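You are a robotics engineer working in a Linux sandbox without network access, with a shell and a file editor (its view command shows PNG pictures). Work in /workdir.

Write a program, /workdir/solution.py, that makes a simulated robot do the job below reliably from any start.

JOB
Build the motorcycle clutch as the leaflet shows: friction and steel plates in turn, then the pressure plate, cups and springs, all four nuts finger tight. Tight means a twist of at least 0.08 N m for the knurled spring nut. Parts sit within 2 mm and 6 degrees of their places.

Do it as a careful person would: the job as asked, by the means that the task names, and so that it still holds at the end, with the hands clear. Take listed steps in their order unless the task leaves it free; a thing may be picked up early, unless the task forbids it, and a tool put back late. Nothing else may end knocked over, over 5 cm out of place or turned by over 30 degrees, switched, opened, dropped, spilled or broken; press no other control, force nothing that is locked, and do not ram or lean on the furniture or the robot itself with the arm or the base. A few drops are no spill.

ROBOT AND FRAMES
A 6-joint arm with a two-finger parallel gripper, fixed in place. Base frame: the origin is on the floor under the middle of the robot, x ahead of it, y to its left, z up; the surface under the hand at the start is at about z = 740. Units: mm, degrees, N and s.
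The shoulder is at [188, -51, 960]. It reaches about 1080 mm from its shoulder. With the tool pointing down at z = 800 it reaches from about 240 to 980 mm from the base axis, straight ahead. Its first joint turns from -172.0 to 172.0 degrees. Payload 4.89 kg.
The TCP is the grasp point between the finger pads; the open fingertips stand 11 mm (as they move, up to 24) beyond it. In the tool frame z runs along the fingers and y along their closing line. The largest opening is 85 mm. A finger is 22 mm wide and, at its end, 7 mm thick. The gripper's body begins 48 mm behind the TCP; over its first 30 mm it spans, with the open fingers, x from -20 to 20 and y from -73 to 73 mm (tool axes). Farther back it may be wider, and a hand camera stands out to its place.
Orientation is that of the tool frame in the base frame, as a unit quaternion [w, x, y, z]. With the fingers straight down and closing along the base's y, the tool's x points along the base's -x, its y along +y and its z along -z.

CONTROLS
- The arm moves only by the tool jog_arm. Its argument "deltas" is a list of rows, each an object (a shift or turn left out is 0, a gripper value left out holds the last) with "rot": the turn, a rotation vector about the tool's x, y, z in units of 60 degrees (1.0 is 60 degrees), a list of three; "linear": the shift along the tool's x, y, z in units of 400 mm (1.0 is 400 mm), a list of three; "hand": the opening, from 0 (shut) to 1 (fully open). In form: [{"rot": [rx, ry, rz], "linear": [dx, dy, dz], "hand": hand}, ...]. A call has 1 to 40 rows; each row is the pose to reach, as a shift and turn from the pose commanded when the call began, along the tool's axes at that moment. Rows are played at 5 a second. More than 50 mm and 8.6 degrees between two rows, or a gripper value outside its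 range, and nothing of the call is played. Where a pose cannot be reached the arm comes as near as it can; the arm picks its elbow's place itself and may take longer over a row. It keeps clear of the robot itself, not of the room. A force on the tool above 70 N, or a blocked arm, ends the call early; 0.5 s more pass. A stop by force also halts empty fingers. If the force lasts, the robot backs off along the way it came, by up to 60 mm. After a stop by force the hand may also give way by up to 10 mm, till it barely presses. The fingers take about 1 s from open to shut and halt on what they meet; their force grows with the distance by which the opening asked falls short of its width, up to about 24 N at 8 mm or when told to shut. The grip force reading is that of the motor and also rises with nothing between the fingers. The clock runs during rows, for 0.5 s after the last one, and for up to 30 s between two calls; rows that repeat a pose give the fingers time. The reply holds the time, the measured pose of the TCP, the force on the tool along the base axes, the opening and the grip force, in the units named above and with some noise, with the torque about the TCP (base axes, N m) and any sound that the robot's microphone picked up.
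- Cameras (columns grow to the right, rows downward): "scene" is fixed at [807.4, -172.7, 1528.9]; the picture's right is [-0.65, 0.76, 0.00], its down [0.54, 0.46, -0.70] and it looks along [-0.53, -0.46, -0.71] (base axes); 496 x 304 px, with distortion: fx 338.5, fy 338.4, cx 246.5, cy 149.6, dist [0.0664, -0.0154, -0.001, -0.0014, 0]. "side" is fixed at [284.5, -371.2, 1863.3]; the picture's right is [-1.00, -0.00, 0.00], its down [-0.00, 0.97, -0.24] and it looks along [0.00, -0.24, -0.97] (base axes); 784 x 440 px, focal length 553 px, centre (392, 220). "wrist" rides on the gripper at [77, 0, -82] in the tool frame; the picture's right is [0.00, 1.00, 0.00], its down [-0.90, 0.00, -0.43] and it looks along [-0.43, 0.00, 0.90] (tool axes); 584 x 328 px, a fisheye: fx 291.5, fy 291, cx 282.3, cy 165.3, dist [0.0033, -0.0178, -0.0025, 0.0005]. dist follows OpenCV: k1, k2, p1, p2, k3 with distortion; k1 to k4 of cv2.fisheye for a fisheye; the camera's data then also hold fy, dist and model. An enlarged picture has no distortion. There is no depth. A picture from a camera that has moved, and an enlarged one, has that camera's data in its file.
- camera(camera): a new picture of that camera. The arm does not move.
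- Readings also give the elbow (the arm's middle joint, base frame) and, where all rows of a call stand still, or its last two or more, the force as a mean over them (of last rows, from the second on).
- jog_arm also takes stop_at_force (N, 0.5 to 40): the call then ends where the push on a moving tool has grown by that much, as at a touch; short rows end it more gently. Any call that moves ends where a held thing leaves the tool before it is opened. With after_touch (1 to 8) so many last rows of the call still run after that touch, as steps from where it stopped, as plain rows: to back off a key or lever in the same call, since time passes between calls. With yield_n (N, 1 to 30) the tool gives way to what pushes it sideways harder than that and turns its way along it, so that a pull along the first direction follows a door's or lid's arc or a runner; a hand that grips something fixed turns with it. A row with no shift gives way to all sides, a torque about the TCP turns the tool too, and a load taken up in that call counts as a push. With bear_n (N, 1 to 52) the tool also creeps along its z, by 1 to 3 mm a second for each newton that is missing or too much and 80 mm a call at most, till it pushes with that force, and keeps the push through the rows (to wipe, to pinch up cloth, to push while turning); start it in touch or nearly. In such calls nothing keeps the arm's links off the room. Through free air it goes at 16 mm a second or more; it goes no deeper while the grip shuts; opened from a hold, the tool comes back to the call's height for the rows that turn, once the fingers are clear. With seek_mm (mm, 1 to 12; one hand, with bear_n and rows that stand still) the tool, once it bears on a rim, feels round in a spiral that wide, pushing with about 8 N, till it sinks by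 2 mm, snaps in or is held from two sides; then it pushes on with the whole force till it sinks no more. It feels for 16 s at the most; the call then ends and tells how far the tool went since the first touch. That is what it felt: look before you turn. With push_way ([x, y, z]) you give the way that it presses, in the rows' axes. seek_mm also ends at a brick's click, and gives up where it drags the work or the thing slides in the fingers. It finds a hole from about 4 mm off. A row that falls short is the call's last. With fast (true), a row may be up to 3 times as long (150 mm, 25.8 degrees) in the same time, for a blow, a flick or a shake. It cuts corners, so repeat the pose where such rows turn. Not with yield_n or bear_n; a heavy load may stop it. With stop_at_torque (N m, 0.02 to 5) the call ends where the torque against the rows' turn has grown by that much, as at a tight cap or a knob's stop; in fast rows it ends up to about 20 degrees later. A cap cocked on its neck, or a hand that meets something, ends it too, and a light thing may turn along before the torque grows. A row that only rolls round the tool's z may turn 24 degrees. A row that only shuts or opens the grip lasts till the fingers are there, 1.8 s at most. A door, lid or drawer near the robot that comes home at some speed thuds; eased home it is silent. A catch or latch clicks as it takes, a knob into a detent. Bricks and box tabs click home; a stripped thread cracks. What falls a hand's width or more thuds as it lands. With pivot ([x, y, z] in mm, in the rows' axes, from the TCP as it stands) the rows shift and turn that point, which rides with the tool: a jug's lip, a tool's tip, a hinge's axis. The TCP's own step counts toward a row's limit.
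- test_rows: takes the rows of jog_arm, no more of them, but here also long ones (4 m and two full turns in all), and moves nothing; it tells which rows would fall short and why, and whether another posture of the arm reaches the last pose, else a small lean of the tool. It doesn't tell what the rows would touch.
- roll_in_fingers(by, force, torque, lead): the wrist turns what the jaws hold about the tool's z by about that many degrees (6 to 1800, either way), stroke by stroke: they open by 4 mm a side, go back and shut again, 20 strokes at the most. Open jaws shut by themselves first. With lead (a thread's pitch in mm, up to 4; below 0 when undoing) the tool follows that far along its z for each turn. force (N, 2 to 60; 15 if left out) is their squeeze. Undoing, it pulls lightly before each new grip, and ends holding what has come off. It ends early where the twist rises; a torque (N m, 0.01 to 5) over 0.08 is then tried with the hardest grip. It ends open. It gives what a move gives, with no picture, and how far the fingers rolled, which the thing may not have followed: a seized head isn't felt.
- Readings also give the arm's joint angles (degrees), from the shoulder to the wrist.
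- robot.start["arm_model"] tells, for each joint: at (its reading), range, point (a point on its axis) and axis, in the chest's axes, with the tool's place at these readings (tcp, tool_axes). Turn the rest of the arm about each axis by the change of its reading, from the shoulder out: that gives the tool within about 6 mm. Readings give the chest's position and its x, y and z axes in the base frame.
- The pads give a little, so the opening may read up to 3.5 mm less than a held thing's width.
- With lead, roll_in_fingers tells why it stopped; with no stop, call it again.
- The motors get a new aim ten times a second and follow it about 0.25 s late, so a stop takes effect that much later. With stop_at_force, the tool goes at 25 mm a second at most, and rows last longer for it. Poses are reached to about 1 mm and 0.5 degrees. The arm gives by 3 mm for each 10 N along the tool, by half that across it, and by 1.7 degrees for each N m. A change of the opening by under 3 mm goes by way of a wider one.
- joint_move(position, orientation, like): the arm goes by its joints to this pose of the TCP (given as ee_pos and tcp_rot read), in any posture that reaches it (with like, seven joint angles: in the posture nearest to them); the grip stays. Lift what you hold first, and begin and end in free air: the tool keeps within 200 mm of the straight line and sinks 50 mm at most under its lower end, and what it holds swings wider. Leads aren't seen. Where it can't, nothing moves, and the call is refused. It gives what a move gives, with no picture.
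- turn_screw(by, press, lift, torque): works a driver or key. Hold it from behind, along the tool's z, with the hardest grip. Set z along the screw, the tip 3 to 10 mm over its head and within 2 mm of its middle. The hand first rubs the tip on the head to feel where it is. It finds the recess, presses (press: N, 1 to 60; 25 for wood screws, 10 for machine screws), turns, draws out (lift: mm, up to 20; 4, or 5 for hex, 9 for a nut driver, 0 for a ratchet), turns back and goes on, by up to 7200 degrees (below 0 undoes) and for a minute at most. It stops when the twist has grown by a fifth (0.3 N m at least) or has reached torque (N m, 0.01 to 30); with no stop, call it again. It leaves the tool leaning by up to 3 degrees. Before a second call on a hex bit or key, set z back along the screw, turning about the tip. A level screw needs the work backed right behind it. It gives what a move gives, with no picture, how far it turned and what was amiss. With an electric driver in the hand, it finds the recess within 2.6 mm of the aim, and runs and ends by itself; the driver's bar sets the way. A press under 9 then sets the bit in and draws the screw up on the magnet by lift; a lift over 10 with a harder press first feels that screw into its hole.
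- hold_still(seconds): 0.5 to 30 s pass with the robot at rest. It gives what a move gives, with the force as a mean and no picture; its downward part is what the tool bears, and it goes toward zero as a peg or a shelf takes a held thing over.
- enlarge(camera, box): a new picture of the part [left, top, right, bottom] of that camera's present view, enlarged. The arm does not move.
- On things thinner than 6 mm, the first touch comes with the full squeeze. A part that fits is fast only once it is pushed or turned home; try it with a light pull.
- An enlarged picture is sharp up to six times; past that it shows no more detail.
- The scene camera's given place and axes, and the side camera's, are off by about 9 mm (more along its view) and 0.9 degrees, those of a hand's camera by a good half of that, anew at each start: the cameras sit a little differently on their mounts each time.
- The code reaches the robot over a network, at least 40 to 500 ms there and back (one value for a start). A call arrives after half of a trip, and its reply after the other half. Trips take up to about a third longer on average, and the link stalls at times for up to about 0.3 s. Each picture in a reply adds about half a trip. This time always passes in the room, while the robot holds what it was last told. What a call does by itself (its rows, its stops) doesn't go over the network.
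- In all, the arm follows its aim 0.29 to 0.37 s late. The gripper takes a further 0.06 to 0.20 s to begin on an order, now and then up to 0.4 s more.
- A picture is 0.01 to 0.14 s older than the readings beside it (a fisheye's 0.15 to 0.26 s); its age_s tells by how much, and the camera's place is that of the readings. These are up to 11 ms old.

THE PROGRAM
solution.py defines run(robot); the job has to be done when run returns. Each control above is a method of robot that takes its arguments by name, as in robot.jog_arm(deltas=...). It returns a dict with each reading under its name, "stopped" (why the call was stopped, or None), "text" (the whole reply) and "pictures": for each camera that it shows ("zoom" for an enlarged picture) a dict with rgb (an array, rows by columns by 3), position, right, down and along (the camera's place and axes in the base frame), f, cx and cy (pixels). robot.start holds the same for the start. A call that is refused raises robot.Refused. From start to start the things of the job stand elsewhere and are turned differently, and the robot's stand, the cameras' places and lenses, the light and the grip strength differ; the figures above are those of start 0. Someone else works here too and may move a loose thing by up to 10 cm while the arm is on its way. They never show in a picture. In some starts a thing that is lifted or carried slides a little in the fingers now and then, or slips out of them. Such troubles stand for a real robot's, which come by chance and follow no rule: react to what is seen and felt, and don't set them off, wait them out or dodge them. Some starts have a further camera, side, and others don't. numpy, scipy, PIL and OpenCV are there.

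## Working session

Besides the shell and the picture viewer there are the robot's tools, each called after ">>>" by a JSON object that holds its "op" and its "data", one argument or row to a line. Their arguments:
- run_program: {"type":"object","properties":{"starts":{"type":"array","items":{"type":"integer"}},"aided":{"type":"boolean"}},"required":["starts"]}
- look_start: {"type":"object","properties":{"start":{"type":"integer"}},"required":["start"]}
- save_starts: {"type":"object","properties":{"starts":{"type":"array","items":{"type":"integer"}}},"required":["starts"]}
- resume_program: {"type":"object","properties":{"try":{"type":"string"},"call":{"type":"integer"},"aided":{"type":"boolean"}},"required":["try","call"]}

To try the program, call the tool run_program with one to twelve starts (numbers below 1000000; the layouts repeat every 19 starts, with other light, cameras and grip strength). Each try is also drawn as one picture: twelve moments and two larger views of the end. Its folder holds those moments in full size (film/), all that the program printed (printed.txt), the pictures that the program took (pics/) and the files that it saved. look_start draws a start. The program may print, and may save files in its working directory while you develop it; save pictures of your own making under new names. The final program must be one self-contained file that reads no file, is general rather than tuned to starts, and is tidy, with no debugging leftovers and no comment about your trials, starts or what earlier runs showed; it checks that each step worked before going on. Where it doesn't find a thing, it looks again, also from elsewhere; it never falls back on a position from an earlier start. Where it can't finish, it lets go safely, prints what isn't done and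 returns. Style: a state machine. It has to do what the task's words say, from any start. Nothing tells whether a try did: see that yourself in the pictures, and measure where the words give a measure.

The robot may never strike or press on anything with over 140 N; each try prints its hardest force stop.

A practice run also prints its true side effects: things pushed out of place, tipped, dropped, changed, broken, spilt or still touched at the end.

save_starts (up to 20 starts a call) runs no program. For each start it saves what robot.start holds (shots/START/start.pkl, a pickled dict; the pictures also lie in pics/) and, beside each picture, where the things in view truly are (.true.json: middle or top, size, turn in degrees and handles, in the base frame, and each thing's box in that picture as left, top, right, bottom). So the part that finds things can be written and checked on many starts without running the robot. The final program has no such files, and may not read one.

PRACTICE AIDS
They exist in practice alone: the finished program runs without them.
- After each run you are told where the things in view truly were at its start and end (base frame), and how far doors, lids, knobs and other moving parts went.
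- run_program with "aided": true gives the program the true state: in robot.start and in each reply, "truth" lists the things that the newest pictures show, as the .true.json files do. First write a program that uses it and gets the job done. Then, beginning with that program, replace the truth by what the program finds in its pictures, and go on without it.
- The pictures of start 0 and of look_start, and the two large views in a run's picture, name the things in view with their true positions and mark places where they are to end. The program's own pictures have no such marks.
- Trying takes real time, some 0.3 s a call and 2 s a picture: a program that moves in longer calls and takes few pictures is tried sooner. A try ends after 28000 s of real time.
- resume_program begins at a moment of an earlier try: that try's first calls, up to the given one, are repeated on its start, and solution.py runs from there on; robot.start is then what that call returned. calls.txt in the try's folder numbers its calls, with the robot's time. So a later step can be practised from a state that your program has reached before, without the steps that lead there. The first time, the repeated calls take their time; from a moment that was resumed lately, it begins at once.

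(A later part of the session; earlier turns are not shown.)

```bash
cd /workdir; cat src/30_vision.py src/40_basket.py
```

```text
# ---------------------------------------------------------------- pictures

def camera_frame(picture):
    axes = np.stack([picture['right'], picture['down'], picture['along']], 1).astype(float)
    u, _, v = np.linalg.svd(axes)
    return pose(np.asarray(picture['position'], float), u @ v)


def lens_project(picture, points):
    """Pixels of points given in the camera's own frame."""
    x, y, z = points[..., 0], points[..., 1], points[..., 2]
    k = picture.get('dist')
    if picture.get('model') == 'fisheye':
        radius = np.maximum(np.hypot(x, y), 1e-9)
        angle = np.arctan2(radius, z)
        scale = angle * np.polyval([k[3], k[2], k[1], k[0], 1.0], angle ** 2) / radius
    else:
        scale = 1 / np.maximum(z, 1e-3)
        if k is not None:
            square = np.minimum((x * x + y * y) * scale ** 2, 1.5)
            scale = scale * (1 + k[0] * square + k[1] * square ** 2)
    return np.stack([picture['cx'] + picture['f'] * x * scale,
                     picture['cy'] + picture.get('fy', picture['f']) * y * scale], -1)


def sample(image, pixels, border=cv2.BORDER_REPLICATE):
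    pixels = np.asarray(pixels, np.float32)
    grid = pixels if pixels.ndim == 3 else pixels[None]
    values = cv2.remap(image, grid[..., 0], grid[..., 1], cv2.INTER_LINEAR, borderMode=border)
    return values if pixels.ndim == 3 else values[0]


class View:
    """A picture with its camera's pose; for the hand camera also with the tool's pose."""

    def __init__(self, picture, mount_error=None, tool=None, opening=0.0, tint=1.0):
        self.picture = picture
        self.given = camera_frame(picture)
        self.camera = self.given if mount_error is None else self.given @ mount_error
        self.tool = tool
        self.opening = opening
        balanced = np.minimum(np.asarray(picture['rgb']) / tint, 255 / np.max(tint))
        self.rgb = cv2.GaussianBlur(balanced.astype(np.float32), (0, 0), 0.7)
        self.free = self._outside_hand()
        self._fields = {}

    def _outside_hand(self):
        free = np.zeros(self.rgb.shape[:2], np.uint8)
        free[2:-2, 2:-2] = 1
        if self.tool is not None:
            for (half, inner, outer, near, far), side in itertools.product(
                    finger_boxes(self.opening), (-1, 1)):
                corners = itertools.product((-half, half + 1), (side * (inner - 0.5), side * (outer + 1)),
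                                            (near, far + 0.5))
                pixels = np.clip(self.project(apply(self.tool, list(corners))), -2e4, 2e4)
                cv2.fillConvexPoly(free, cv2.convexHull(pixels.astype(np.int32)), 0)
        return free

    @property
    def origin(self):
        return self.camera[:3, 3]

    def from_tool(self):
        """The same view with the tool frame in place of the base frame."""
        view = copy.copy(self)
        view.camera, view.tool = inverse(self.tool) @ self.camera, np.eye(4)
        return view

    def edge_field(self, blur):
        """Per pixel, the way an edge runs there (as a doubled angle), scaled by its clarity."""
        level = int(round(2 * np.log2(max(blur, 0.5))))
        if not self._fields:
            light = cv2.GaussianBlur(np.log(self.rgb + 20), (0, 0), 0.8)
            gx, gy = cv2.Sobel(light, -1, 1, 0) / 8, cv2.Sobel(light, -1, 0, 1) / 8
            size = (gx * gx + gy * gy).mean(2) + 0.02 ** 2
            self._fields[None] = (np.dstack([(gx * gx - gy * gy).mean(2), (2 * gx * gy).mean(2)])
                                  * (self.free / size)[..., None])
        if level not in self._fields:
            self._fields[level] = cv2.GaussianBlur(self._fields[None], (0, 0), 2 ** (level / 2))
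        return self._fields[level]

    def project(self, points):
        return lens_project(self.picture, (np.asarray(points, float) - self.origin) @ self.camera[:3, :3])

    def pixels_per_mm(self, point):
        return self.picture['f'] / max((point - self.origin) @ self.camera[:3, 2], 1.0)

    def sees(self, points):
        return sample(self.free, self.project(points), cv2.BORDER_CONSTANT) > 0

    def hues(self, points):
        return hues(sample(self.rgb, self.project(points)))


class Chart:
    """A view redrawn as seen from straight above a plane."""

    def __init__(self, view, frame, half, step):
        self.frame, self.step = frame, step
        self.count = int(half / step)
        ticks = np.arange(-self.count, self.count + 1) * step
        self.x, self.y = np.meshgrid(ticks, ticks)
        pixels = view.project(apply(frame, np.stack([self.x, self.y, 0 * self.x], -1)))
        shrink = step * view.pixels_per_mm(frame[:3, 3])
        source = cv2.GaussianBlur(view.rgb, (0, 0), 0.4 * shrink) if shrink > 1.5 else view.rgb
        self.rgb = sample(source, pixels)
        self.seen = sample(view.free, pixels, cv2.BORDER_CONSTANT) > 0

    def grid(self, half):
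        ticks = np.arange(-int(half / self.step), int(half / self.step) + 1) * self.step
        return np.meshgrid(ticks, ticks)


def correlate(image, kernel):
    return cv2.filter2D(image.astype(np.float32), -1, kernel.astype(np.float32),
                        borderType=cv2.BORDER_CONSTANT)


def peaks(score, floor, spacing):
    """(score, row, column) of the local maxima, best first."""
    size = 2 * int(spacing) + 1
    rows, columns = np.nonzero((score >= cv2.dilate(score, np.ones((size, size)))) & (score > floor))
    return sorted(zip(score[rows, columns].tolist(), rows, columns), reverse=True)


def shares(rgb):
    """Each channel's share of the brightness."""
    return np.moveaxis((rgb + 4) / (rgb.sum(-1, keepdims=True) + 12), -1, 0)


def hues(rgb):
    """How much redder than green and how much greener than blue, and how light."""
    red, green, blue = np.moveaxis(rgb + 4, -1, 0)
    return np.log(red / green), np.log(green / blue), green


def soft(value, low, high):
    return np.clip((value - low) / (high - low), 0, 1)


# ---------------------------------------------------------------- edge models and their fitting

def arc(radius, z, start=0.0, end=360.0, count=48):
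    """Edge samples, each a point and its tangent."""
    angle = np.radians(start + (end - start) * (np.arange(count) + 0.5) / count)
    c, s, way = np.cos(angle), np.sin(angle), np.sign(end - start)
    return np.stack([radius * c, radius * s, 0 * c + z, -s * way, c * way, 0 * c], 1)


def line(start, end, count):
    start, way = np.array(start, float), np.subtract(end, start)
    points = start + np.outer((np.arange(count) + 0.5) / count, way)
    return np.hstack([points, np.tile(way / np.linalg.norm(way), (count, 1))])


def moved(frame, edges):
    return np.hstack([apply(frame, edges[:, :3]), edges[:, 3:] @ frame[:3, :3].T])


def around(edges, count, start=0.0):
    edges = np.vstack(edges)
    return np.vstack([moved(pose(rotation=rot_z(start + 360 * k / count)), edges) for k in range(count)])


def edge_pixels(view, edges):
    """Where the edge samples lie in the picture, and their normals there."""
    pixels = view.project(edges[:, :3])
    way = view.project(edges[:, :3] + 0.1 * edges[:, 3:]) - pixels
    way /= np.maximum(np.linalg.norm(way, axis=1, keepdims=True), 1e-9)
    return pixels, np.stack([-way[:, 1], way[:, 0]], 1)


def find_edges(view, edges, reach):
    """Seeks each edge along its normal: the pixels found, the normals, and which were found."""
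    pixels, normals = edge_pixels(view, edges)
    steps = np.arange(-np.ceil(reach) - 1.5, np.ceil(reach) + 1.51, 0.5)
    across = pixels[:, None] + normals[:, None] * steps[None, :, None]
    along = (normals[:, ::-1] * [1, -1])[:, None]
    profile = sum(sample(view.rgb, across + along * offset) for offset in (-1.5, 0, 1.5)) / 3
    change, steps = profile[:, 2:] - profile[:, :-2], steps[1:-1]
    strength = np.linalg.norm(change, axis=2)
    middle = strength[:, 1:-1]
    crest = (middle >= strength[:, :-2]) & (middle >= strength[:, 2:])
    best = np.argmax(crest * np.sqrt(middle) * np.exp(-0.5 * (steps[1:-1] / reach) ** 2), 1) + 1
    rows = np.arange(len(best))
    before, top, after = (strength[rows, best + k] for k in (-1, 0, 1))
    offset = steps[best] + 0.25 * (before - after) / np.minimum(before - 2 * top + after, -1e-6)
    found = crest[rows, best - 1] & (top > 3.0 + 0.01 * profile.mean((1, 2)))
    return pixels + normals * np.where(found, offset, 0)[:, None], normals, found


def doubled(normals):
    return np.stack([normals[:, 0] ** 2 - normals[:, 1] ** 2, 2 * normals[:, 0] * normals[:, 1]], 1)


def facing_edges(view, model, frame):
    return model.edges(apply(inverse(frame), view.origin))


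def stepped_pixels(view, points, frame, steps):
    """Where points that ride on `frame` show after each of these small steps."""
    pixels = view.project(points)
    ways = [unit + 0 * points for unit in np.eye(3)]
    ways += [np.cross(np.radians(unit), points - frame[:3, 3]) for unit in np.eye(3)]
    return pixels + np.tensordot(steps, np.stack([view.project(points + way) - pixels for way in ways]), 1)


def edge_support(view, model, frame, steps, blur):
    """How well the picture bears out the model, for each small step from `frame`."""
    edges = moved(frame, facing_edges(view, model, frame))
    edges = edges[::1 + len(edges) // 300]
    values = sample(view.edge_field(blur), stepped_pixels(view, edges[:, :3], frame, steps), cv2.BORDER_CONSTANT)
    support = values.reshape(len(steps), -1) @ doubled(edge_pixels(view, edges)[1]).ravel() / len(edges)
    if hasattr(model, 'halo'):
        halo = apply(frame, model.halo(apply(inverse(frame), view.origin)))
        support -= model.has_colour(*hues(sample(view.rgb, stepped_pixels(view, halo, frame, steps)))).mean(1)
    return support


def sweep(view, model, frame, offsets, blur=1.0):
    """The same for shifts of any length."""
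    edges = moved(frame, facing_edges(view, model, frame))
    edges = edges[::1 + len(edges) // 120]
    values = sample(view.edge_field(blur), view.project(edges[None, :, :3] + offsets[:, None]),
                    cv2.BORDER_CONSTANT)
    return values.reshape(len(offsets), -1) @ doubled(edge_pixels(view, edges)[1]).ravel() / len(edges)


def search_pose(view, model, start, sigma, rounds=8, draws=400):
    """Seeks the pose within about `sigma` (mm, degrees) of `start` by narrowing random draws."""
    random = np.random.default_rng(0)
    sigma = np.asarray(sigma, float)
    mean, spread = np.zeros(6), np.diag(sigma ** 2)
    scale = view.pixels_per_mm(start[:3, 3])
    for k in range(rounds):
        steps = random.multivariate_normal(np.zeros(6), spread, draws * (4 if k == 0 else 1))
        blur = np.clip(0.25 * scale * np.sqrt(spread[0, 0] + spread[1, 1]), 0.7, 4.0)
        score = edge_support(view, model, nudged(start, mean), steps, blur)
        score -= 0.002 * (((mean + steps) / sigma) ** 2).sum(1)
        best = steps[np.argsort(-score)[:24]]
        weight = np.linspace(1, 0.1, len(best)) ** 2
        mean = mean + np.average(best, 0, weight)
        spread = 0.9 * np.cov(best.T, aweights=weight) + 0.1 * spread
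    return nudged(start, mean)


class EdgeMatch:
    """A model's visible edges, each paired with the nearest edge of a picture."""

    def __init__(self, view, model, frame, reach):
        edges = facing_edges(view, model, frame)
        seen = view.sees(apply(frame, edges[:, :3]))
        self.view, self.edges, self.in_view = view, edges[seen], seen.mean()
        self.scale = view.pixels_per_mm(frame[:3, 3])
        self.window = max(1.5, reach * max(self.scale, 2.0))
        if len(self.edges) < 12:
            self.edges = edges
        self.target, self.normals, found = find_edges(view, moved(frame, self.edges), self.window)
        self.found = found & (seen.sum() >= 12)

    def misfit(self, frame):
        return ((self.view.project(apply(frame, self.edges[:, :3])) - self.target) * self.normals).sum(1)

    def agreement(self, frame):
        return float(np.mean(self.found & (abs(self.misfit(frame)) < max(0.9, 0.3 * self.scale))))


def fit_pose(views, model, start, sigma):
    """Fits a model's pose to the views, `sigma` (mm, degrees) holding it to `start`.

    Returns the pose and the share of the visible edges that agree with it in the last view.
    """
    frame = search_pose(views[-1], model, start, sigma)
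    step = step_between(start, frame)
    prior = 1 / np.square(sigma)
    for reach in (0.9, 0.6, 0.5):
        matches = [EdgeMatch(view, model, frame, reach) for view in views]
        for _ in range(3):
            curve, pull = np.diag(prior), prior * step
            trials = [nudged(start, step + 0.01 * unit) for unit in np.eye(6)]
            for match in matches:
                error = match.misfit(frame)
                slope = np.stack([match.misfit(trial) - error for trial in trials]) / 0.01
                weight = match.found / (1 + (error / (0.6 * match.window)) ** 2) ** 2 / max(match.scale, 2.0)
                curve, pull = curve + (slope * weight) @ slope.T, pull + (slope * weight) @ error
            step = step - np.linalg.solve(curve, pull)
            frame = nudged(start, step)
    return frame, matches[-1].agreement(frame)


# ---------------------------------------------------------------- the basket (origin on the bench)

FLOOR_Z, HUB_Z, WALL_Z, STUD_Z = 32.1, 55.1, 61.6, 81.8
WALL_IN, WALL_OUT, SLOT_HALF = 65.35, 70.4, 7.35
HUB_IN, GROOVE_R, SPLINE_R, GROOVE_HALF = 42.65, 45.45, 49.2, 5.5
BASE_HALF, BASE_Z, GEAR_R, GEAR_Z, STUD_CIRCLE = 75.0, 7.0, 80.0, 27.0, 31.0


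def inside_basket(points):
    x, y, z = points[..., 0], points[..., 1], points[..., 2]
    r = np.hypot(x, y)
    aside = abs(r * np.sin(np.radians(wrap(np.degrees(np.arctan2(y, x)), 45.0))))
    skin = 0.3
    top = WALL_Z - 0.5 - 2 * np.maximum(0, np.maximum(WALL_IN + 2 - r, SLOT_HALF + 2.5 - aside))
    wall = (r > WALL_IN + skin) & (aside > SLOT_HALF + skin) & (z < top)
    spline = (r < SPLINE_R - skin) & (aside > GROOVE_HALF + skin) & (z < HUB_Z - 2.5)
    hub = (r > HUB_IN + skin) & (z < HUB_Z - skin) & ((r < GROOVE_R - skin) | spline)
    corner = STUD_CIRCLE / np.sqrt(2)
    stud = (np.hypot(abs(x) - corner, abs(y) - corner) < 3.3) & (z < STUD_Z - 1)
    return (r < WALL_OUT - skin) & (wall | (z < FLOOR_Z - skin)) | hub | stud


def unhidden(edges, eye, solid, length=110.0):
    """The edges that `solid`, a test on points, does not hide from the eye."""
    way = eye - edges[:, :3]
    way /= np.linalg.norm(way, axis=1, keepdims=True)
    marks = np.arange(0.9, length, 0.9)[None, :, None]
    return edges[~solid(edges[:, None, :3] + way[:, None] * marks).any(1)]


class Basket:
    def __init__(self):
        outer, inner = (np.sqrt(r * r - SLOT_HALF ** 2) for r in (WALL_OUT, WALL_IN))
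        spline = np.sqrt(SPLINE_R ** 2 - GROOVE_HALF ** 2)
        sector = [arc(WALL_IN, FLOOR_Z + 0.2, 8, 37, 8), arc(WALL_OUT, FLOOR_Z, -4.5, 4.5, 3),
                  arc(SPLINE_R, FLOOR_Z + 0.4, 8.5, 36.5, 6), arc(HUB_IN, HUB_Z, 0, 45, 8),
                  arc(GROOVE_R, HUB_Z, -4, 4, 2)]
        for side in (-1, 1):
            slot, groove = side * SLOT_HALF, side * GROOVE_HALF
            sector += [line((outer, slot, 35), (outer, slot, 55), 4),
                       line((inner, slot, 35), (inner, slot, 55), 4),
                       line((spline, groove, 35), (spline, groove, 51), 3),
                       line((65.5, slot, FLOOR_Z), (69, slot, FLOOR_Z), 2)]
        self.all = np.vstack([around(sector, 8), arc(5.55, 47.7, count=16),
                              around([arc(1.8, STUD_Z, count=8) + [STUD_CIRCLE, 0, 0, 0, 0, 0]], 4, 45)])

    def edges(self, eye):
        return unhidden(self.all, eye, inside_basket)


def spot_basket(view, middle, half, step):
    """Places where a dark hub stands on a blue square amid wood: (score, pose), best first."""
    chart = Chart(view, pose([middle[0], middle[1], ROUGH_BENCH_Z + BASE_Z]), half, step)
    hub = Chart(view, pose([middle[0], middle[1], ROUGH_BENCH_Z + 45]), half, step)
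    red, green, blue = shares(chart.rgb)
    light = chart.rgb.mean(2)
    x, y = chart.grid(150)
    r = np.hypot(x, y)

    def mean_over(image, zone):
        return correlate(image * chart.seen, zone) / np.maximum(correlate(chart.seen, zone), 0.3 * zone.sum())

    level = mean_over(light, (r > 110) & (r < 150)) + 1
    wood = soft(red - blue, 0.04, 0.1)
    plate = soft(blue - red, 0.0, 0.12) * soft(blue - green, 0.0, 0.06) * soft(light / level, 0.9, 0.7)
    dark = soft(mean_over(hub.rgb.mean(2), (r > 18) & (r < 42)) / level, 0.75, 0.35)
    evidence = dark * mean_over(plate, (r > 75) & (r < 103)) * mean_over(wood, (r > 105) & (r < 140)) * hub.seen
    found = []
    for _, row, column in peaks(np.maximum(evidence, 0), 0.004, 80 / step)[:5]:
        near = (np.hypot(chart.x - chart.x[row, column], chart.y - chart.y[row, column]) < 20) * dark
        best = (0.0, None)
        for yaw in np.arange(0, 90, 3.0):
            c, s, _ = heading(yaw)
            square = np.maximum(abs(x * c + y * s), abs(y * c - x * s))
            corners = (square < BASE_HALF) & (r > GEAR_R)
            border = (square > BASE_HALF + 2) & (square < BASE_HALF + 14) & (r > GEAR_R)
            window = np.s_[max(row - len(x), 0):row + len(x), max(column - len(x), 0):column + len(x)]
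            score = near[window] * correlate((plate - 0.2 * wood)[window] * chart.seen[window],
                                             corners / corners.sum() - border / border.sum())
            at = np.unravel_index(score.argmax(), score.shape)
            if score[at] > best[0]:
                place = apply(chart.frame, [chart.x[window][at], chart.y[window][at], -BASE_Z])
                best = (score[at], pose(place, rot_z(yaw)))
        if best[1] is not None:
            found.append((best[0] * np.sqrt(evidence[row, column]), best[1]))
    return sorted(found, key=lambda entry: -entry[0])


def tint_of(views, fits):
    """The camera's colour cast, from the basket's bare metal floor."""
    colours = np.vstack([sample(view.rgb, view.project(apply(fit, unhidden(
        arc(57.0, FLOOR_Z), apply(inverse(fit), view.origin), inside_basket)[:, :3])))
        for view, fit in zip(views, fits)])
    return np.median(colours / colours.mean(1, keepdims=True), 0)


def solve_mount(views, fits, model):
    """The hand camera's mount error and the basket's pose that explain all the views."""
    start = pose(fits[0][:3, 3], rot_z(yaw_of(fits[0])))
    sets = [model.edges(apply(inverse(fit), view.origin)) for view, fit in zip(views, fits)]
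    sets = [edges[view.sees(apply(fit, edges[:, :3]))] for view, fit, edges in zip(views, fits, sets)]

    def unpack(v):
        return pose(v[:3], turn(v[3:6])), nudged(start, np.r_[v[6:9], 0, 0, v[9]])

    def misfit(v):
        error, basket = unpack(v)
        parts = [v[:6] / [12, 12, 12, 2, 2, 2]]
        for view, edges, (target, normals, found) in zip(views, sets, matches):
            local = apply(inverse(view.given @ error) @ basket, edges[:, :3])
            parts.append(((lens_project(view.picture, local) - target) * normals).sum(1)[found])
        return np.concatenate(parts)

    values = np.zeros(10)
    for scale in (3.0, 0.6, 0.5):
        matches = [find_edges(view, moved(fit, edges), 2.0) for view, fit, edges in zip(views, fits, sets)]
        result = least_squares(misfit, values, loss='soft_l1' if scale > 1 else 'cauchy', f_scale=scale)
        values = result.x
        error, basket = unpack(values)
        fits = [view.camera @ inverse(view.given @ error) @ basket for view in views]
    return error, basket, float(np.median(abs(result.fun)))
```

```bash
cd /workdir; cat src/50_parts.py src/55_finding.py
```

```text
# ---------------------------------------------------------------- the parts (origin under their middle)

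def ring_points(inner, outer, z, spacing=2.5):
    radii = np.linspace(inner, outer, 1 + int(np.ceil((outer - inner) / spacing)))
    return np.vstack([arc(r, z, count=max(1, int(2 * np.pi * r / spacing)))[:, :3] for r in radii])


def tube_points(radius, low, high, spacing=2.5):
    heights = np.linspace(low, high, 1 + int(np.ceil((high - low) / spacing)))
    return np.vstack([ring_points(radius, radius, z, spacing) for z in heights])


def copies(points, count, start=0.0):
    return np.vstack([points @ rot_z(start + 360 * k / count).T for k in range(count)])


class Kind:
    """What is known of one sort of part: its shape, its colour and where the fingers hold it."""
    flips, lean_sink = False, 2.5
    sigma, seat_sigma, seat_slack = [1.5, 1.5, 2, 2, 2, 1.5], [1, 1, 4, 3, 3, 2], 1.6

    def colour(self, view, frame):
        """The share of the part's visible skin that has its colour."""
        points = apply(frame, self.patches(apply(inverse(frame), view.origin)))
        points = points[view.sees(points)] if len(points) else points
        if len(points) < 4:
            return 0.0
        return float(np.mean(self.has_colour(*view.hues(points))))

    @staticmethod
    def has_colour(redness, yellowness, light):
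        return (abs(redness) < 0.06) & (abs(yellowness) < 0.11)


class Plate(Kind):
    period, flips, sinks = 45.0, True, (5.5, 4.0, 2.5, 1.0)

    def edges(self, eye):
        return self.outline

    def patches(self, eye):
        return arc(57.0, self.height, count=24)[:, :3]

    def contacts(self):
        """Per grip, the point between the pads, with y along their closing line."""
        middle = pose([0.0, self.grip_radius, self.height / 2])
        return [pose(rotation=rot_z(45 * k)) @ middle @ pose(rotation=rot_z(side))
                for k in range(8) for side in (0, 180)]


class FrictionPlate(Plate):
    name, radius, height, width, grip_radius = 'friction plate', 70.1, 4.0, 19.7, 60.0

    def __init__(self):
        pad = [arc(63.45, 4.1, 2, 13, 3), arc(51.45, 4.0, 2, 13, 2)]
        pad += [line((53, side, 4.0), (62, side, 4.0), 2) for side in (-0.9, 0.9)]
        tab = [line((70.2, -5.5, 3.7), (70.2, 5.5, 3.7), 4)]
        tab += [line((65.0, side, 3.7), (69.6, side, 3.7), 3) for side in (-6.5, 6.5)]
        self.outline = np.vstack([around(pad, 24), around(tab, 8)])
        ends = np.array(list(itertools.product((66.0, 70.0), (-6.5, -2, 2, 6.5), [4.0])))
        self.shell = np.vstack([ring_points(50, 63.3, 4.0, 3.0), copies(ends, 8)])

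    @staticmethod
    def has_colour(redness, yellowness, light):
        return (redness > 0.14) & (redness < 0.7) & (yellowness > 0.3 * redness) & (yellowness < 1.3 * redness)


class SteelPlate(Plate):
    name, radius, height, width, grip_radius = 'steel plate', 63.0, 2.3, 16.4, 54.6

    def __init__(self):
        z = self.height
        sector = [arc(63.0, z, 0, 45, 11), arc(50.15, z, 7, 38, 7), line((46.4, -4, z), (46.4, 4, z), 5)]
        sector += [line((46.8, side, z), (49.4, side, z), 3) for side in (-4.5, 4.5)]
        self.outline = around(sector, 8)
        ends = np.array(list(itertools.product([46.3], (-4.5, 0, 4.5), [2.3])))
        self.shell = np.vstack([ring_points(50, 63, 2.3, 3.0), copies(ends, 8)])


class Knob:
    """The hexagon on the pressure plate."""
    outline = around([line((8.6, -4, 16.0), (8.6, 4, 16.0), 5)], 6)

    def edges(self, eye):
        foot = around([line((9.3, -4.5, 4.6), (9.3, 4.5, 4.6), 4)], 6)
        outward = np.cross(foot[:, 3:], UP)
        return np.vstack([self.outline, foot[((eye - foot[:, :3]) * outward).sum(1) > 0]])


class PressurePlate(Kind):
    name, radius, height, width = 'pressure plate', 63.0, 22.0, 18.7
    period, sinks, lean_sink, disc, knob_top = 90.0, (4.5,), 0.3, 4.6, 16.1

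    def __init__(self):
        hole = arc(11.0, self.disc, count=24) + [STUD_CIRCLE, 0, 0, 0, 0, 0]
        self.outline = np.vstack([arc(62.85, self.disc, count=96), around([hole], 4, 45)])
        self.shell = np.vstack([ring_points(12, 63, self.disc, 3.5), tube_points(10.5, 8, self.knob_top),
                                ring_points(0, 8, self.knob_top), ring_points(0, 4, self.height)])

    def edges(self, eye):
        return unhidden(self.outline, eye, lambda p: (np.hypot(p[..., 0], p[..., 1]) < 11) & (p[..., 2] < 17), 40)

    def patches(self, eye):
        return arc(50.0, self.disc, count=24)[:, :3]

    @staticmethod
    def has_colour(redness, yellowness, light):
        return (redness > 0.25) & (yellowness < 0.3 * redness)

    def contacts(self):
        return [pose([0, 0, self.disc + 6.0], rot_z(30 + 60 * k)) for k in range(6)]


class Round(Kind):
    """A part with an axis of revolution: `tubes` (inner, outer, low, high) make up its body."""
    period = 15.0
    sigma, seat_sigma, seat_slack = [1, 1, 0.6, 0.5, 0.5, 0.1], [0.7, 0.7, 3, 0.5, 0.5, 0.1], 4.0

    def __init__(self):
        self.circles = np.vstack([arc(r, z, count=int(8 + 2.6 * r)) for r, z in self.rims])
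        self.shell = np.vstack([part for inner, outer, low, high in self.tubes for part in
                                (tube_points(outer, low, high, 2.0), ring_points(0, outer, high),
                                 ring_points(0, outer, low))])

    def solid(self, points):
        r, z = np.hypot(points[..., 0], points[..., 1]), points[..., 2]
        return np.any([(r > inner + 0.3) & (r < outer - 0.3) & (z > low + 0.2) & (z < high - 0.2)
                       for inner, outer, low, high in self.tubes], 0)

    def edges(self, eye):
        edges = [self.circles]
        off_axis = np.hypot(eye[0], eye[1])
        for radius, low, high in self.flanks:
            count = int((high - low) * off_axis / np.linalg.norm(eye) / 2)
            for side in (-1, 1) if count and off_axis > radius else ():
                foot = radius * heading(bearing(eye) + side * np.degrees(np.arccos(radius / off_axis)))
                edges.append(line(foot + low * UP, foot + high * UP, count))
        return unhidden(np.vstack(edges), eye, self.solid, 36)

    def patches(self, eye):
        points = np.vstack([arc(r, z, count=16) for r, z in self.skin])
        return unhidden(points, eye, self.solid, 36)[:, :3]

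    def contacts(self):
        return [pose([0, 0, self.grip_height], rot_z(self.period * k)) for k in range(24)]


class Cup(Round):
    name, radius, height, width, grip_height, sinks = 'cup', 13.0, 20.1, 26.0, 19.2, (4.0,)
    tubes = ((8.2, 10.1, 0.0, 18.9), (9.0, 13.0, 18.4, 20.1), (3.8, 10.1, 0.0, 1.7))
    rims = ((12.95, 20.1), (9.3, 20.1), (3.8, 1.7), (10.0, 0.5), (8.0, 1.7))
    flanks = ((10.1, 1.5, 17.5),)
    skin = ((11.2, 20.1), (6.0, 1.7), (7.0, 0.0), (10.1, 6.0), (10.1, 13.0))


class Spring(Round):
    name, radius, height, width, grip_height, sinks = 'spring', 7.8, 30.0, 15.6, 25.5, (4.5,)
    flips, seat_slack = True, 7.0
    tubes = ((5.3, 7.8, 1.0, 29.0),)
    rims = ((7.7, 28.5), (5.4, 28.5), (7.6, 1.5), (5.4, 1.5))
    flanks = ((7.5, 2.0, 28.0),)
    skin = ((6.6, 29.0), (6.6, 1.0), (7.7, 22.0), (7.7, 15.0), (7.7, 8.0))

    def halo(self, eye):
        """Points just outside the outline. No coil shows there, which tells an end from the coils next to it."""
        side = bearing(eye)
        near, far = (0.0, self.height) if eye[2] > self.height / 2 else (self.height, 0.0)
        return np.vstack([arc(8.2, near, side - 70, side + 70, 12), arc(8.2, far, side + 110, side + 250, 12)])[:, :3]

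    @staticmethod
    def has_colour(redness, yellowness, light):
        return (redness < -0.08) & (yellowness > 0.14)


class SpringTop(Spring):
    """What shows of a spring that stands in its cup."""
    rims, flanks, skin = Spring.rims[:2], ((7.5, 19.0, 28.0),), ((6.6, 29.0),)


class Nut(Round):
    name, radius, height, width, grip_height, sinks = 'nut', 9.2, 12.2, 18.4, 8.8, (3.5,)
    flips, seat_sigma, seat_slack = True, [0.3, 0.3, 3, 0.3, 0.3, 0.1], 2.6
    tubes = ((3.3, 9.2, 1.0, 11.2), (3.6, 8.5, 0.0, 12.2))
    rims = ((8.5, 12.2), (3.7, 12.2), (8.9, 0.6), (3.7, 0.0))
    flanks = ((9.15, 1.5, 10.7),)
    skin = ((6.0, 12.2), (6.0, 0.0), (9.2, 6.0))

    @staticmethod
    def has_colour(redness, yellowness, light):
        return (redness > -0.06) & (yellowness > np.where(light > 215, 0.04, 0.36))


FRICTION, STEEL, PRESSURE = FrictionPlate(), SteelPlate(), PressurePlate()
CUP, SPRING, NUT = Cup(), Spring(), Nut()
BASKET, KNOB, SPRING_TOP = Basket(), Knob(), SpringTop()


# ---------------------------------------------------------------- finding parts

class Part:
    """A part's kind and pose, with the view that it was last seen in."""

    def __init__(self, kind, frame, view=None, score=0.0):
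        self.kind, self.frame, self.view, self.score = kind, frame, view, score
        self.failures, self.last_seen, self.doubtful = 0, view, False

    @property
    def middle(self):
        return apply(self.frame, [0, 0, self.kind.height / 2])

    @property
    def shell(self):
        return apply(self.frame, self.kind.shell)

    def underside(self):
        """The height of its lowest point."""
        return self.shell[:, 2].min() - self.kind.shell[:, 2].min()


class Outline:
    """A model whose edges are the same from everywhere."""

    def __init__(self, *edges):
        self.outline = np.vstack(edges)

    def edges(self, eye):
        return self.outline


RING = Outline(arc(63.2, 0.0, count=36), arc(50.8, 0.0, count=30))
DISC = Outline(arc(62.85, 0.0, count=48))
RAIL_Z, MAT_Z = 12.8, 3.5


def candidates(view, model, stance, reach, blur, floor):
    """(support, pose) wherever the model's edges show, within `reach` on the level of `stance`."""
    step = 1.5 * blur / view.pixels_per_mm(stance[:3, 3])
    ticks = np.arange(-reach, reach, step)
    x, y = np.meshgrid(ticks, ticks)
    offsets = np.stack([x, y, 0 * x], -1)
    worth = view.sees(offsets + stance[:3, 3])
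    if isinstance(model, Round):
        size = int(2 * model.radius * view.pixels_per_mm(stance[:3, 3])) | 1
        busy = cv2.blur(np.linalg.norm(view.edge_field(0.5), axis=2), (size, size))
        worth &= sample(busy, view.project(offsets + apply(stance, [0, 0, model.height / 2]))) > 0.12
    tiles = np.floor(x / 70) * 100 + np.floor(y / 70)
    score = np.zeros(x.shape, np.float32)
    for tile in np.unique(tiles[worth]):
        chosen = worth & (tiles == tile)
        middle = offsets[chosen].mean(0)
        score[chosen] = sweep(view, model, shifted(stance, middle), offsets[chosen] - middle, blur)
    return [(support, shifted(stance, offsets[row, column]))
            for support, row, column in peaks(score, floor, 10 / step)]


def best_turn(view, model, frame, angles):
    turned = [frame @ pose(rotation=rot_z(angle)) for angle in angles]
    return max(turned, key=lambda trial: sweep(view, model, trial, np.zeros((1, 3)), 1.5)[0])


def locate_basket(view, guess):
    """The basket's pose near a rough guess, or None. Its square foot tells the studs' quarter."""
    foot = around([line((BASE_HALF, side * 45, BASE_Z), (BASE_HALF, side * 72, BASE_Z), 16) for side in (-1, 1)], 4)
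    seen = []
    for yaw in range(0, 90, 3):
        stance = pose(guess[:3, 3], rot_z(yaw))
        seen += candidates(view, Outline(facing_edges(view, BASKET, stance), foot), stance, 90, 2.0, 0.1)
    if seen:
        basket, agreement = fit_pose([view], BASKET, max(seen, key=lambda entry: entry[0])[1], [4, 4, 8, 0.8, 0.8, 2])
        return basket if agreement > 0.55 else None


def confirm(view, kind, frame, sigma):
    """The part, if its fitted edges and its colour bear it out."""
    if kind.colour(view, frame) < 0.25:
        return None
    frame, agreement = fit_pose([view], kind, frame, sigma)
    colour = kind.colour(view, frame)
    support = sweep(view, kind, frame, np.zeros((1, 3)))[0]
    score = support * agreement * colour
    return Part(kind, frame, view, score) if agreement > 0.45 and colour > 0.4 and score > 0.15 else None


def same_place(a, b):
    return isinstance(a.kind, Round) == isinstance(b.kind, Round) and span(a.middle, b.middle) < 13


def distinct(parts):
    """The best of the parts that claim the same place."""
    kept = []
    for part in sorted(filter(None, parts), key=lambda part: -part.score):
        if not any(same_place(part, other) for other in kept):
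            kept.append(part)
    return kept


def is_wood(redness, yellowness, light):
    return (redness + yellowness > 0.2) & (redness < 0.25)


def is_mat(redness, yellowness, light):
    return (redness < -0.04) & (abs(yellowness) < 0.1)


def find_plates(view, spot, reach, allowed, heights=(5.0, 15.0)):
    """Friction, steel and pressure plates that lie about level within `reach` of a spot on the bench."""
    found = []
    for model, kinds, lift, floor in ((RING, (FRICTION, STEEL), 0.0, 0.13), (DISC, (PRESSURE,), 4.0, 0.13)):
        seen = sorted((entry for height in heights
                       for entry in candidates(view, model, pose(spot + (height + lift) * UP), reach, 2.0, floor)),
                      key=lambda entry: -entry[0])
        for (_, frame), kind in itertools.product(seen[:24], kinds):
            frame = shifted(frame, -kind.outline[0, 2] * UP)
            if (allowed(frame[:3, 3]) and kind.colour(view, frame) > 0.3
                    and not any(part and span(part.middle, frame[:3, 3]) < 16 for part in found)):
                frame = best_turn(view, kind, frame, np.arange(0, kind.period, 2.5))
                found.append(confirm(view, kind, frame, [2.5, 2.5, 6, 4, 4, 1.5]))
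    return distinct(found)


def find_small(view, spot, reach, allowed, kinds=(CUP, SPRING, NUT)):
    """Cups, springs and nuts that stand upright within `reach` of a spot."""
    found = []
    for kind in kinds:
        for _, frame in candidates(view, kind, pose(spot), reach, 1.2, 0.22):
            if allowed(frame[:3, 3]):
                if is_mat(*view.hues(apply(frame, arc(kind.radius + 5, 0)[:, :3]))).mean() > 0.5:
                    way = view.origin - frame[:3, 3]
                    frame = shifted(frame, way * MAT_Z / way[2])
                found.append(confirm(view, kind, frame, [1, 1, 0.4, 0.3, 0.3, 0.1]))
    return distinct(found)


def lying(kind):
    """The pose of a small part that lies along x with its middle over the origin."""
    foot = kind.flanks[0][0] if kind is CUP else kind.radius
    rotation = turn([0, 90 - np.degrees((kind.radius - foot) / kind.height), 0])
    return pose([-kind.height / 2, 0, foot], rotation)


def find_fallen(view, spot, reach, allowed, kind):
    """Parts of one kind in the stances that a fall leaves them in; where either end will do, the top faces the robot."""
    if isinstance(kind, Round):
        stances = [pose(rotation=rot_z(bearing(spot) + 90 + yaw)) @ lying(kind)
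                   for yaw in range(0, 180 if kind.flips else 360, 15)]
        stances += [] if kind.flips else [pose(kind.height * UP, turn([180, 0, 0]))]
        model, blur, floor, sigma = kind, 1.2, 0.2, [1.5, 1.5, 2, 3, 3, 6]
    else:
        tilts = [np.zeros(3)] + [tilt * heading(yaw) for tilt, count in ((17, 8), (32, 12))
                                 for yaw in np.arange(count) * 360 / count]
        stances = [pose(height * UP, turn(tilt)) for tilt in tilts for height in (12, 28, 44, 58, 72)
                   if height > 55 * np.sin(np.radians(np.linalg.norm(tilt)))]
        model, blur, floor, sigma = DISC if kind is PRESSURE else RING, 2.5, 0.13, [3, 3, 7, 7, 7, 2]
    seen = [entry for stance in stances for entry in candidates(view, model, shifted(stance, spot), reach, blur, floor)]
    found = []
    for _, frame in sorted(seen, key=lambda entry: -entry[0])[:150]:
        if len(found) < 25 and allowed(frame[:3, 3]) and kind.colour(view, frame) > 0.3:
            if not isinstance(kind, Round):
                frame = search_pose(view, model, frame, sigma) @ pose(-kind.outline[0, 2] * UP)
                frame = best_turn(view, kind, frame, np.arange(0, kind.period, 2.5))
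            found.append(confirm(view, kind, frame, sigma))
    return distinct(found)


def find_caught(view, kind, seat, rim):
    """A plate that hangs in the basket between its seat and the rim, or a nut that stands on its stud."""
    if kind is NUT:
        return confirm(view, kind, shifted(seat, -2 * UP), kind.seat_sigma)
    if not isinstance(kind, Plate):
        return None
    starts = [shifted(seat, (rim - seat[2, 3]) * UP)]
    for share, yaw in itertools.product((0.2, 0.45), range(0, 360, 45)):
        rise = share * (rim - seat[2, 3])
        starts.append(nudged(seat, np.r_[rise * UP, np.degrees(rise / 60) * heading(yaw)]))
    found = distinct(confirm(view, kind, start, [1, 1, 3, 3, 3, 2]) for start in starts)
    return found[0] if found else None


def colour_votes(views, middle, half, step, test):
    """A chart of how many more views show a colour there than do not; and the chart's grid."""
    charts = [Chart(view, middle, half, step) for view in views]
    return sum(chart.seen * np.where(test(*hues(chart.rgb)), 1.0, -1.0) for chart in charts), charts[0]


def ridges(views, grid, half_width):
    """Per column of a grid of points on a mat: how clearly it runs along a light ridge."""
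    total = count = 0
    for view in views:
        pixels = view.project(grid)
        rgb = sample(view.rgb, pixels)
        light, seen = np.log(rgb.mean(2) + 10), is_mat(*hues(rgb)) * sample(view.free, pixels, cv2.BORDER_CONSTANT)
        ridge = light - np.maximum(np.roll(light, half_width, 1), np.roll(light, -half_width, 1))
        total, count = total + (np.clip(ridge, -0.05, 0.05) * seen).sum(0), count + seen.sum(0)
    return cv2.GaussianBlur((total / (count + 20))[None].astype(np.float32), (0, 0), half_width / 4)


def find_rails(views, bench):
    """Points on top of the rails that run from end to end of the mats."""
    votes, chart = colour_votes(views, bench @ pose(MAT_Z * UP), 600, 2.0, is_mat)
    mats = cv2.morphologyEx((votes > 0).astype(np.uint8), cv2.MORPH_OPEN, np.ones((3, 3)))
    mats = cv2.morphologyEx(mats, cv2.MORPH_CLOSE, np.ones((13, 13)))
    points = [np.zeros((0, 3))]
    for left, top, width, height, area in cv2.connectedComponentsWithStats(mats)[2][1:]:
        if area * chart.step ** 2 < 25000:
            continue
        xs, ys = chart.x[0, left:left + width], chart.y[top:top + height, 0]
        x, y = np.meshgrid(np.arange(xs[0] + 12, xs[-1] - 12, 0.5) - xs.mean(), ys[2:-2] - ys.mean())
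        grids = [apply(bench @ pose([xs.mean(), ys.mean(), RAIL_Z], rot_z(yaw)), np.stack([x, y, 0 * x], -1))
                 for yaw in np.arange(-5, 5.1, 0.5)]
        grid, ridge = max(((grid, ridges(views, grid, 8)) for grid in grids), key=lambda entry: entry[1].max())
        points += [grid[:, np.clip(column + side, 0, x.shape[1] - 1)]
                   for _, _, column in peaks(ridge, 0.01, 50) for side in (-6, 0, 6)]
    return np.vstack(points)


def find_leaflet(views, bench):
    """The middle of the leaflet's foot, with y pointing away from it, and its half width."""
    middle, half, step = bench @ pose([0, -170, 0]), 480, 3.0
    votes, chart = colour_votes(views, middle, half, step, is_wood)
    wood = np.sign(votes).astype(np.float32)
    x, y = chart.grid(180)
    best = (0.7, None)
    for yaw in np.arange(-24, 24.1, 1.5):
        c, s, _ = heading(yaw)
        along, ahead = x * c + y * s, y * c - x * s
        bands = [(abs(along) < 150) & (ahead * side > 0) & (ahead * side < 24) for side in (1, -1)]
        score = correlate(wood, bands[0] / bands[0].sum() - bands[1] / bands[1].sum())
        score *= (abs(chart.x) < 250) & (abs(chart.y) < 90)
        at = np.unravel_index(score.argmax(), score.shape)
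        if score[at] > best[0]:
            best = (score[at], pose([chart.x[at], chart.y[at], 0], rot_z(yaw)))
    if best[1] is None:
        return None
    ticks = np.arange(-330, 331, step)
    band = apply(best[1], np.stack(np.broadcast_arrays(ticks, -np.arange(6, 30, step)[:, None], 0), -1))
    bare = ticks[sample(wood, band[..., :2] / step + chart.count).mean(0) > 0.7]
    left, right = bare[bare < -100].max(initial=-330), bare[bare > 100].min(initial=330)
    return middle @ best[1] @ pose([(left + right) / 2, 0, 0]), (right - left) / 2
```

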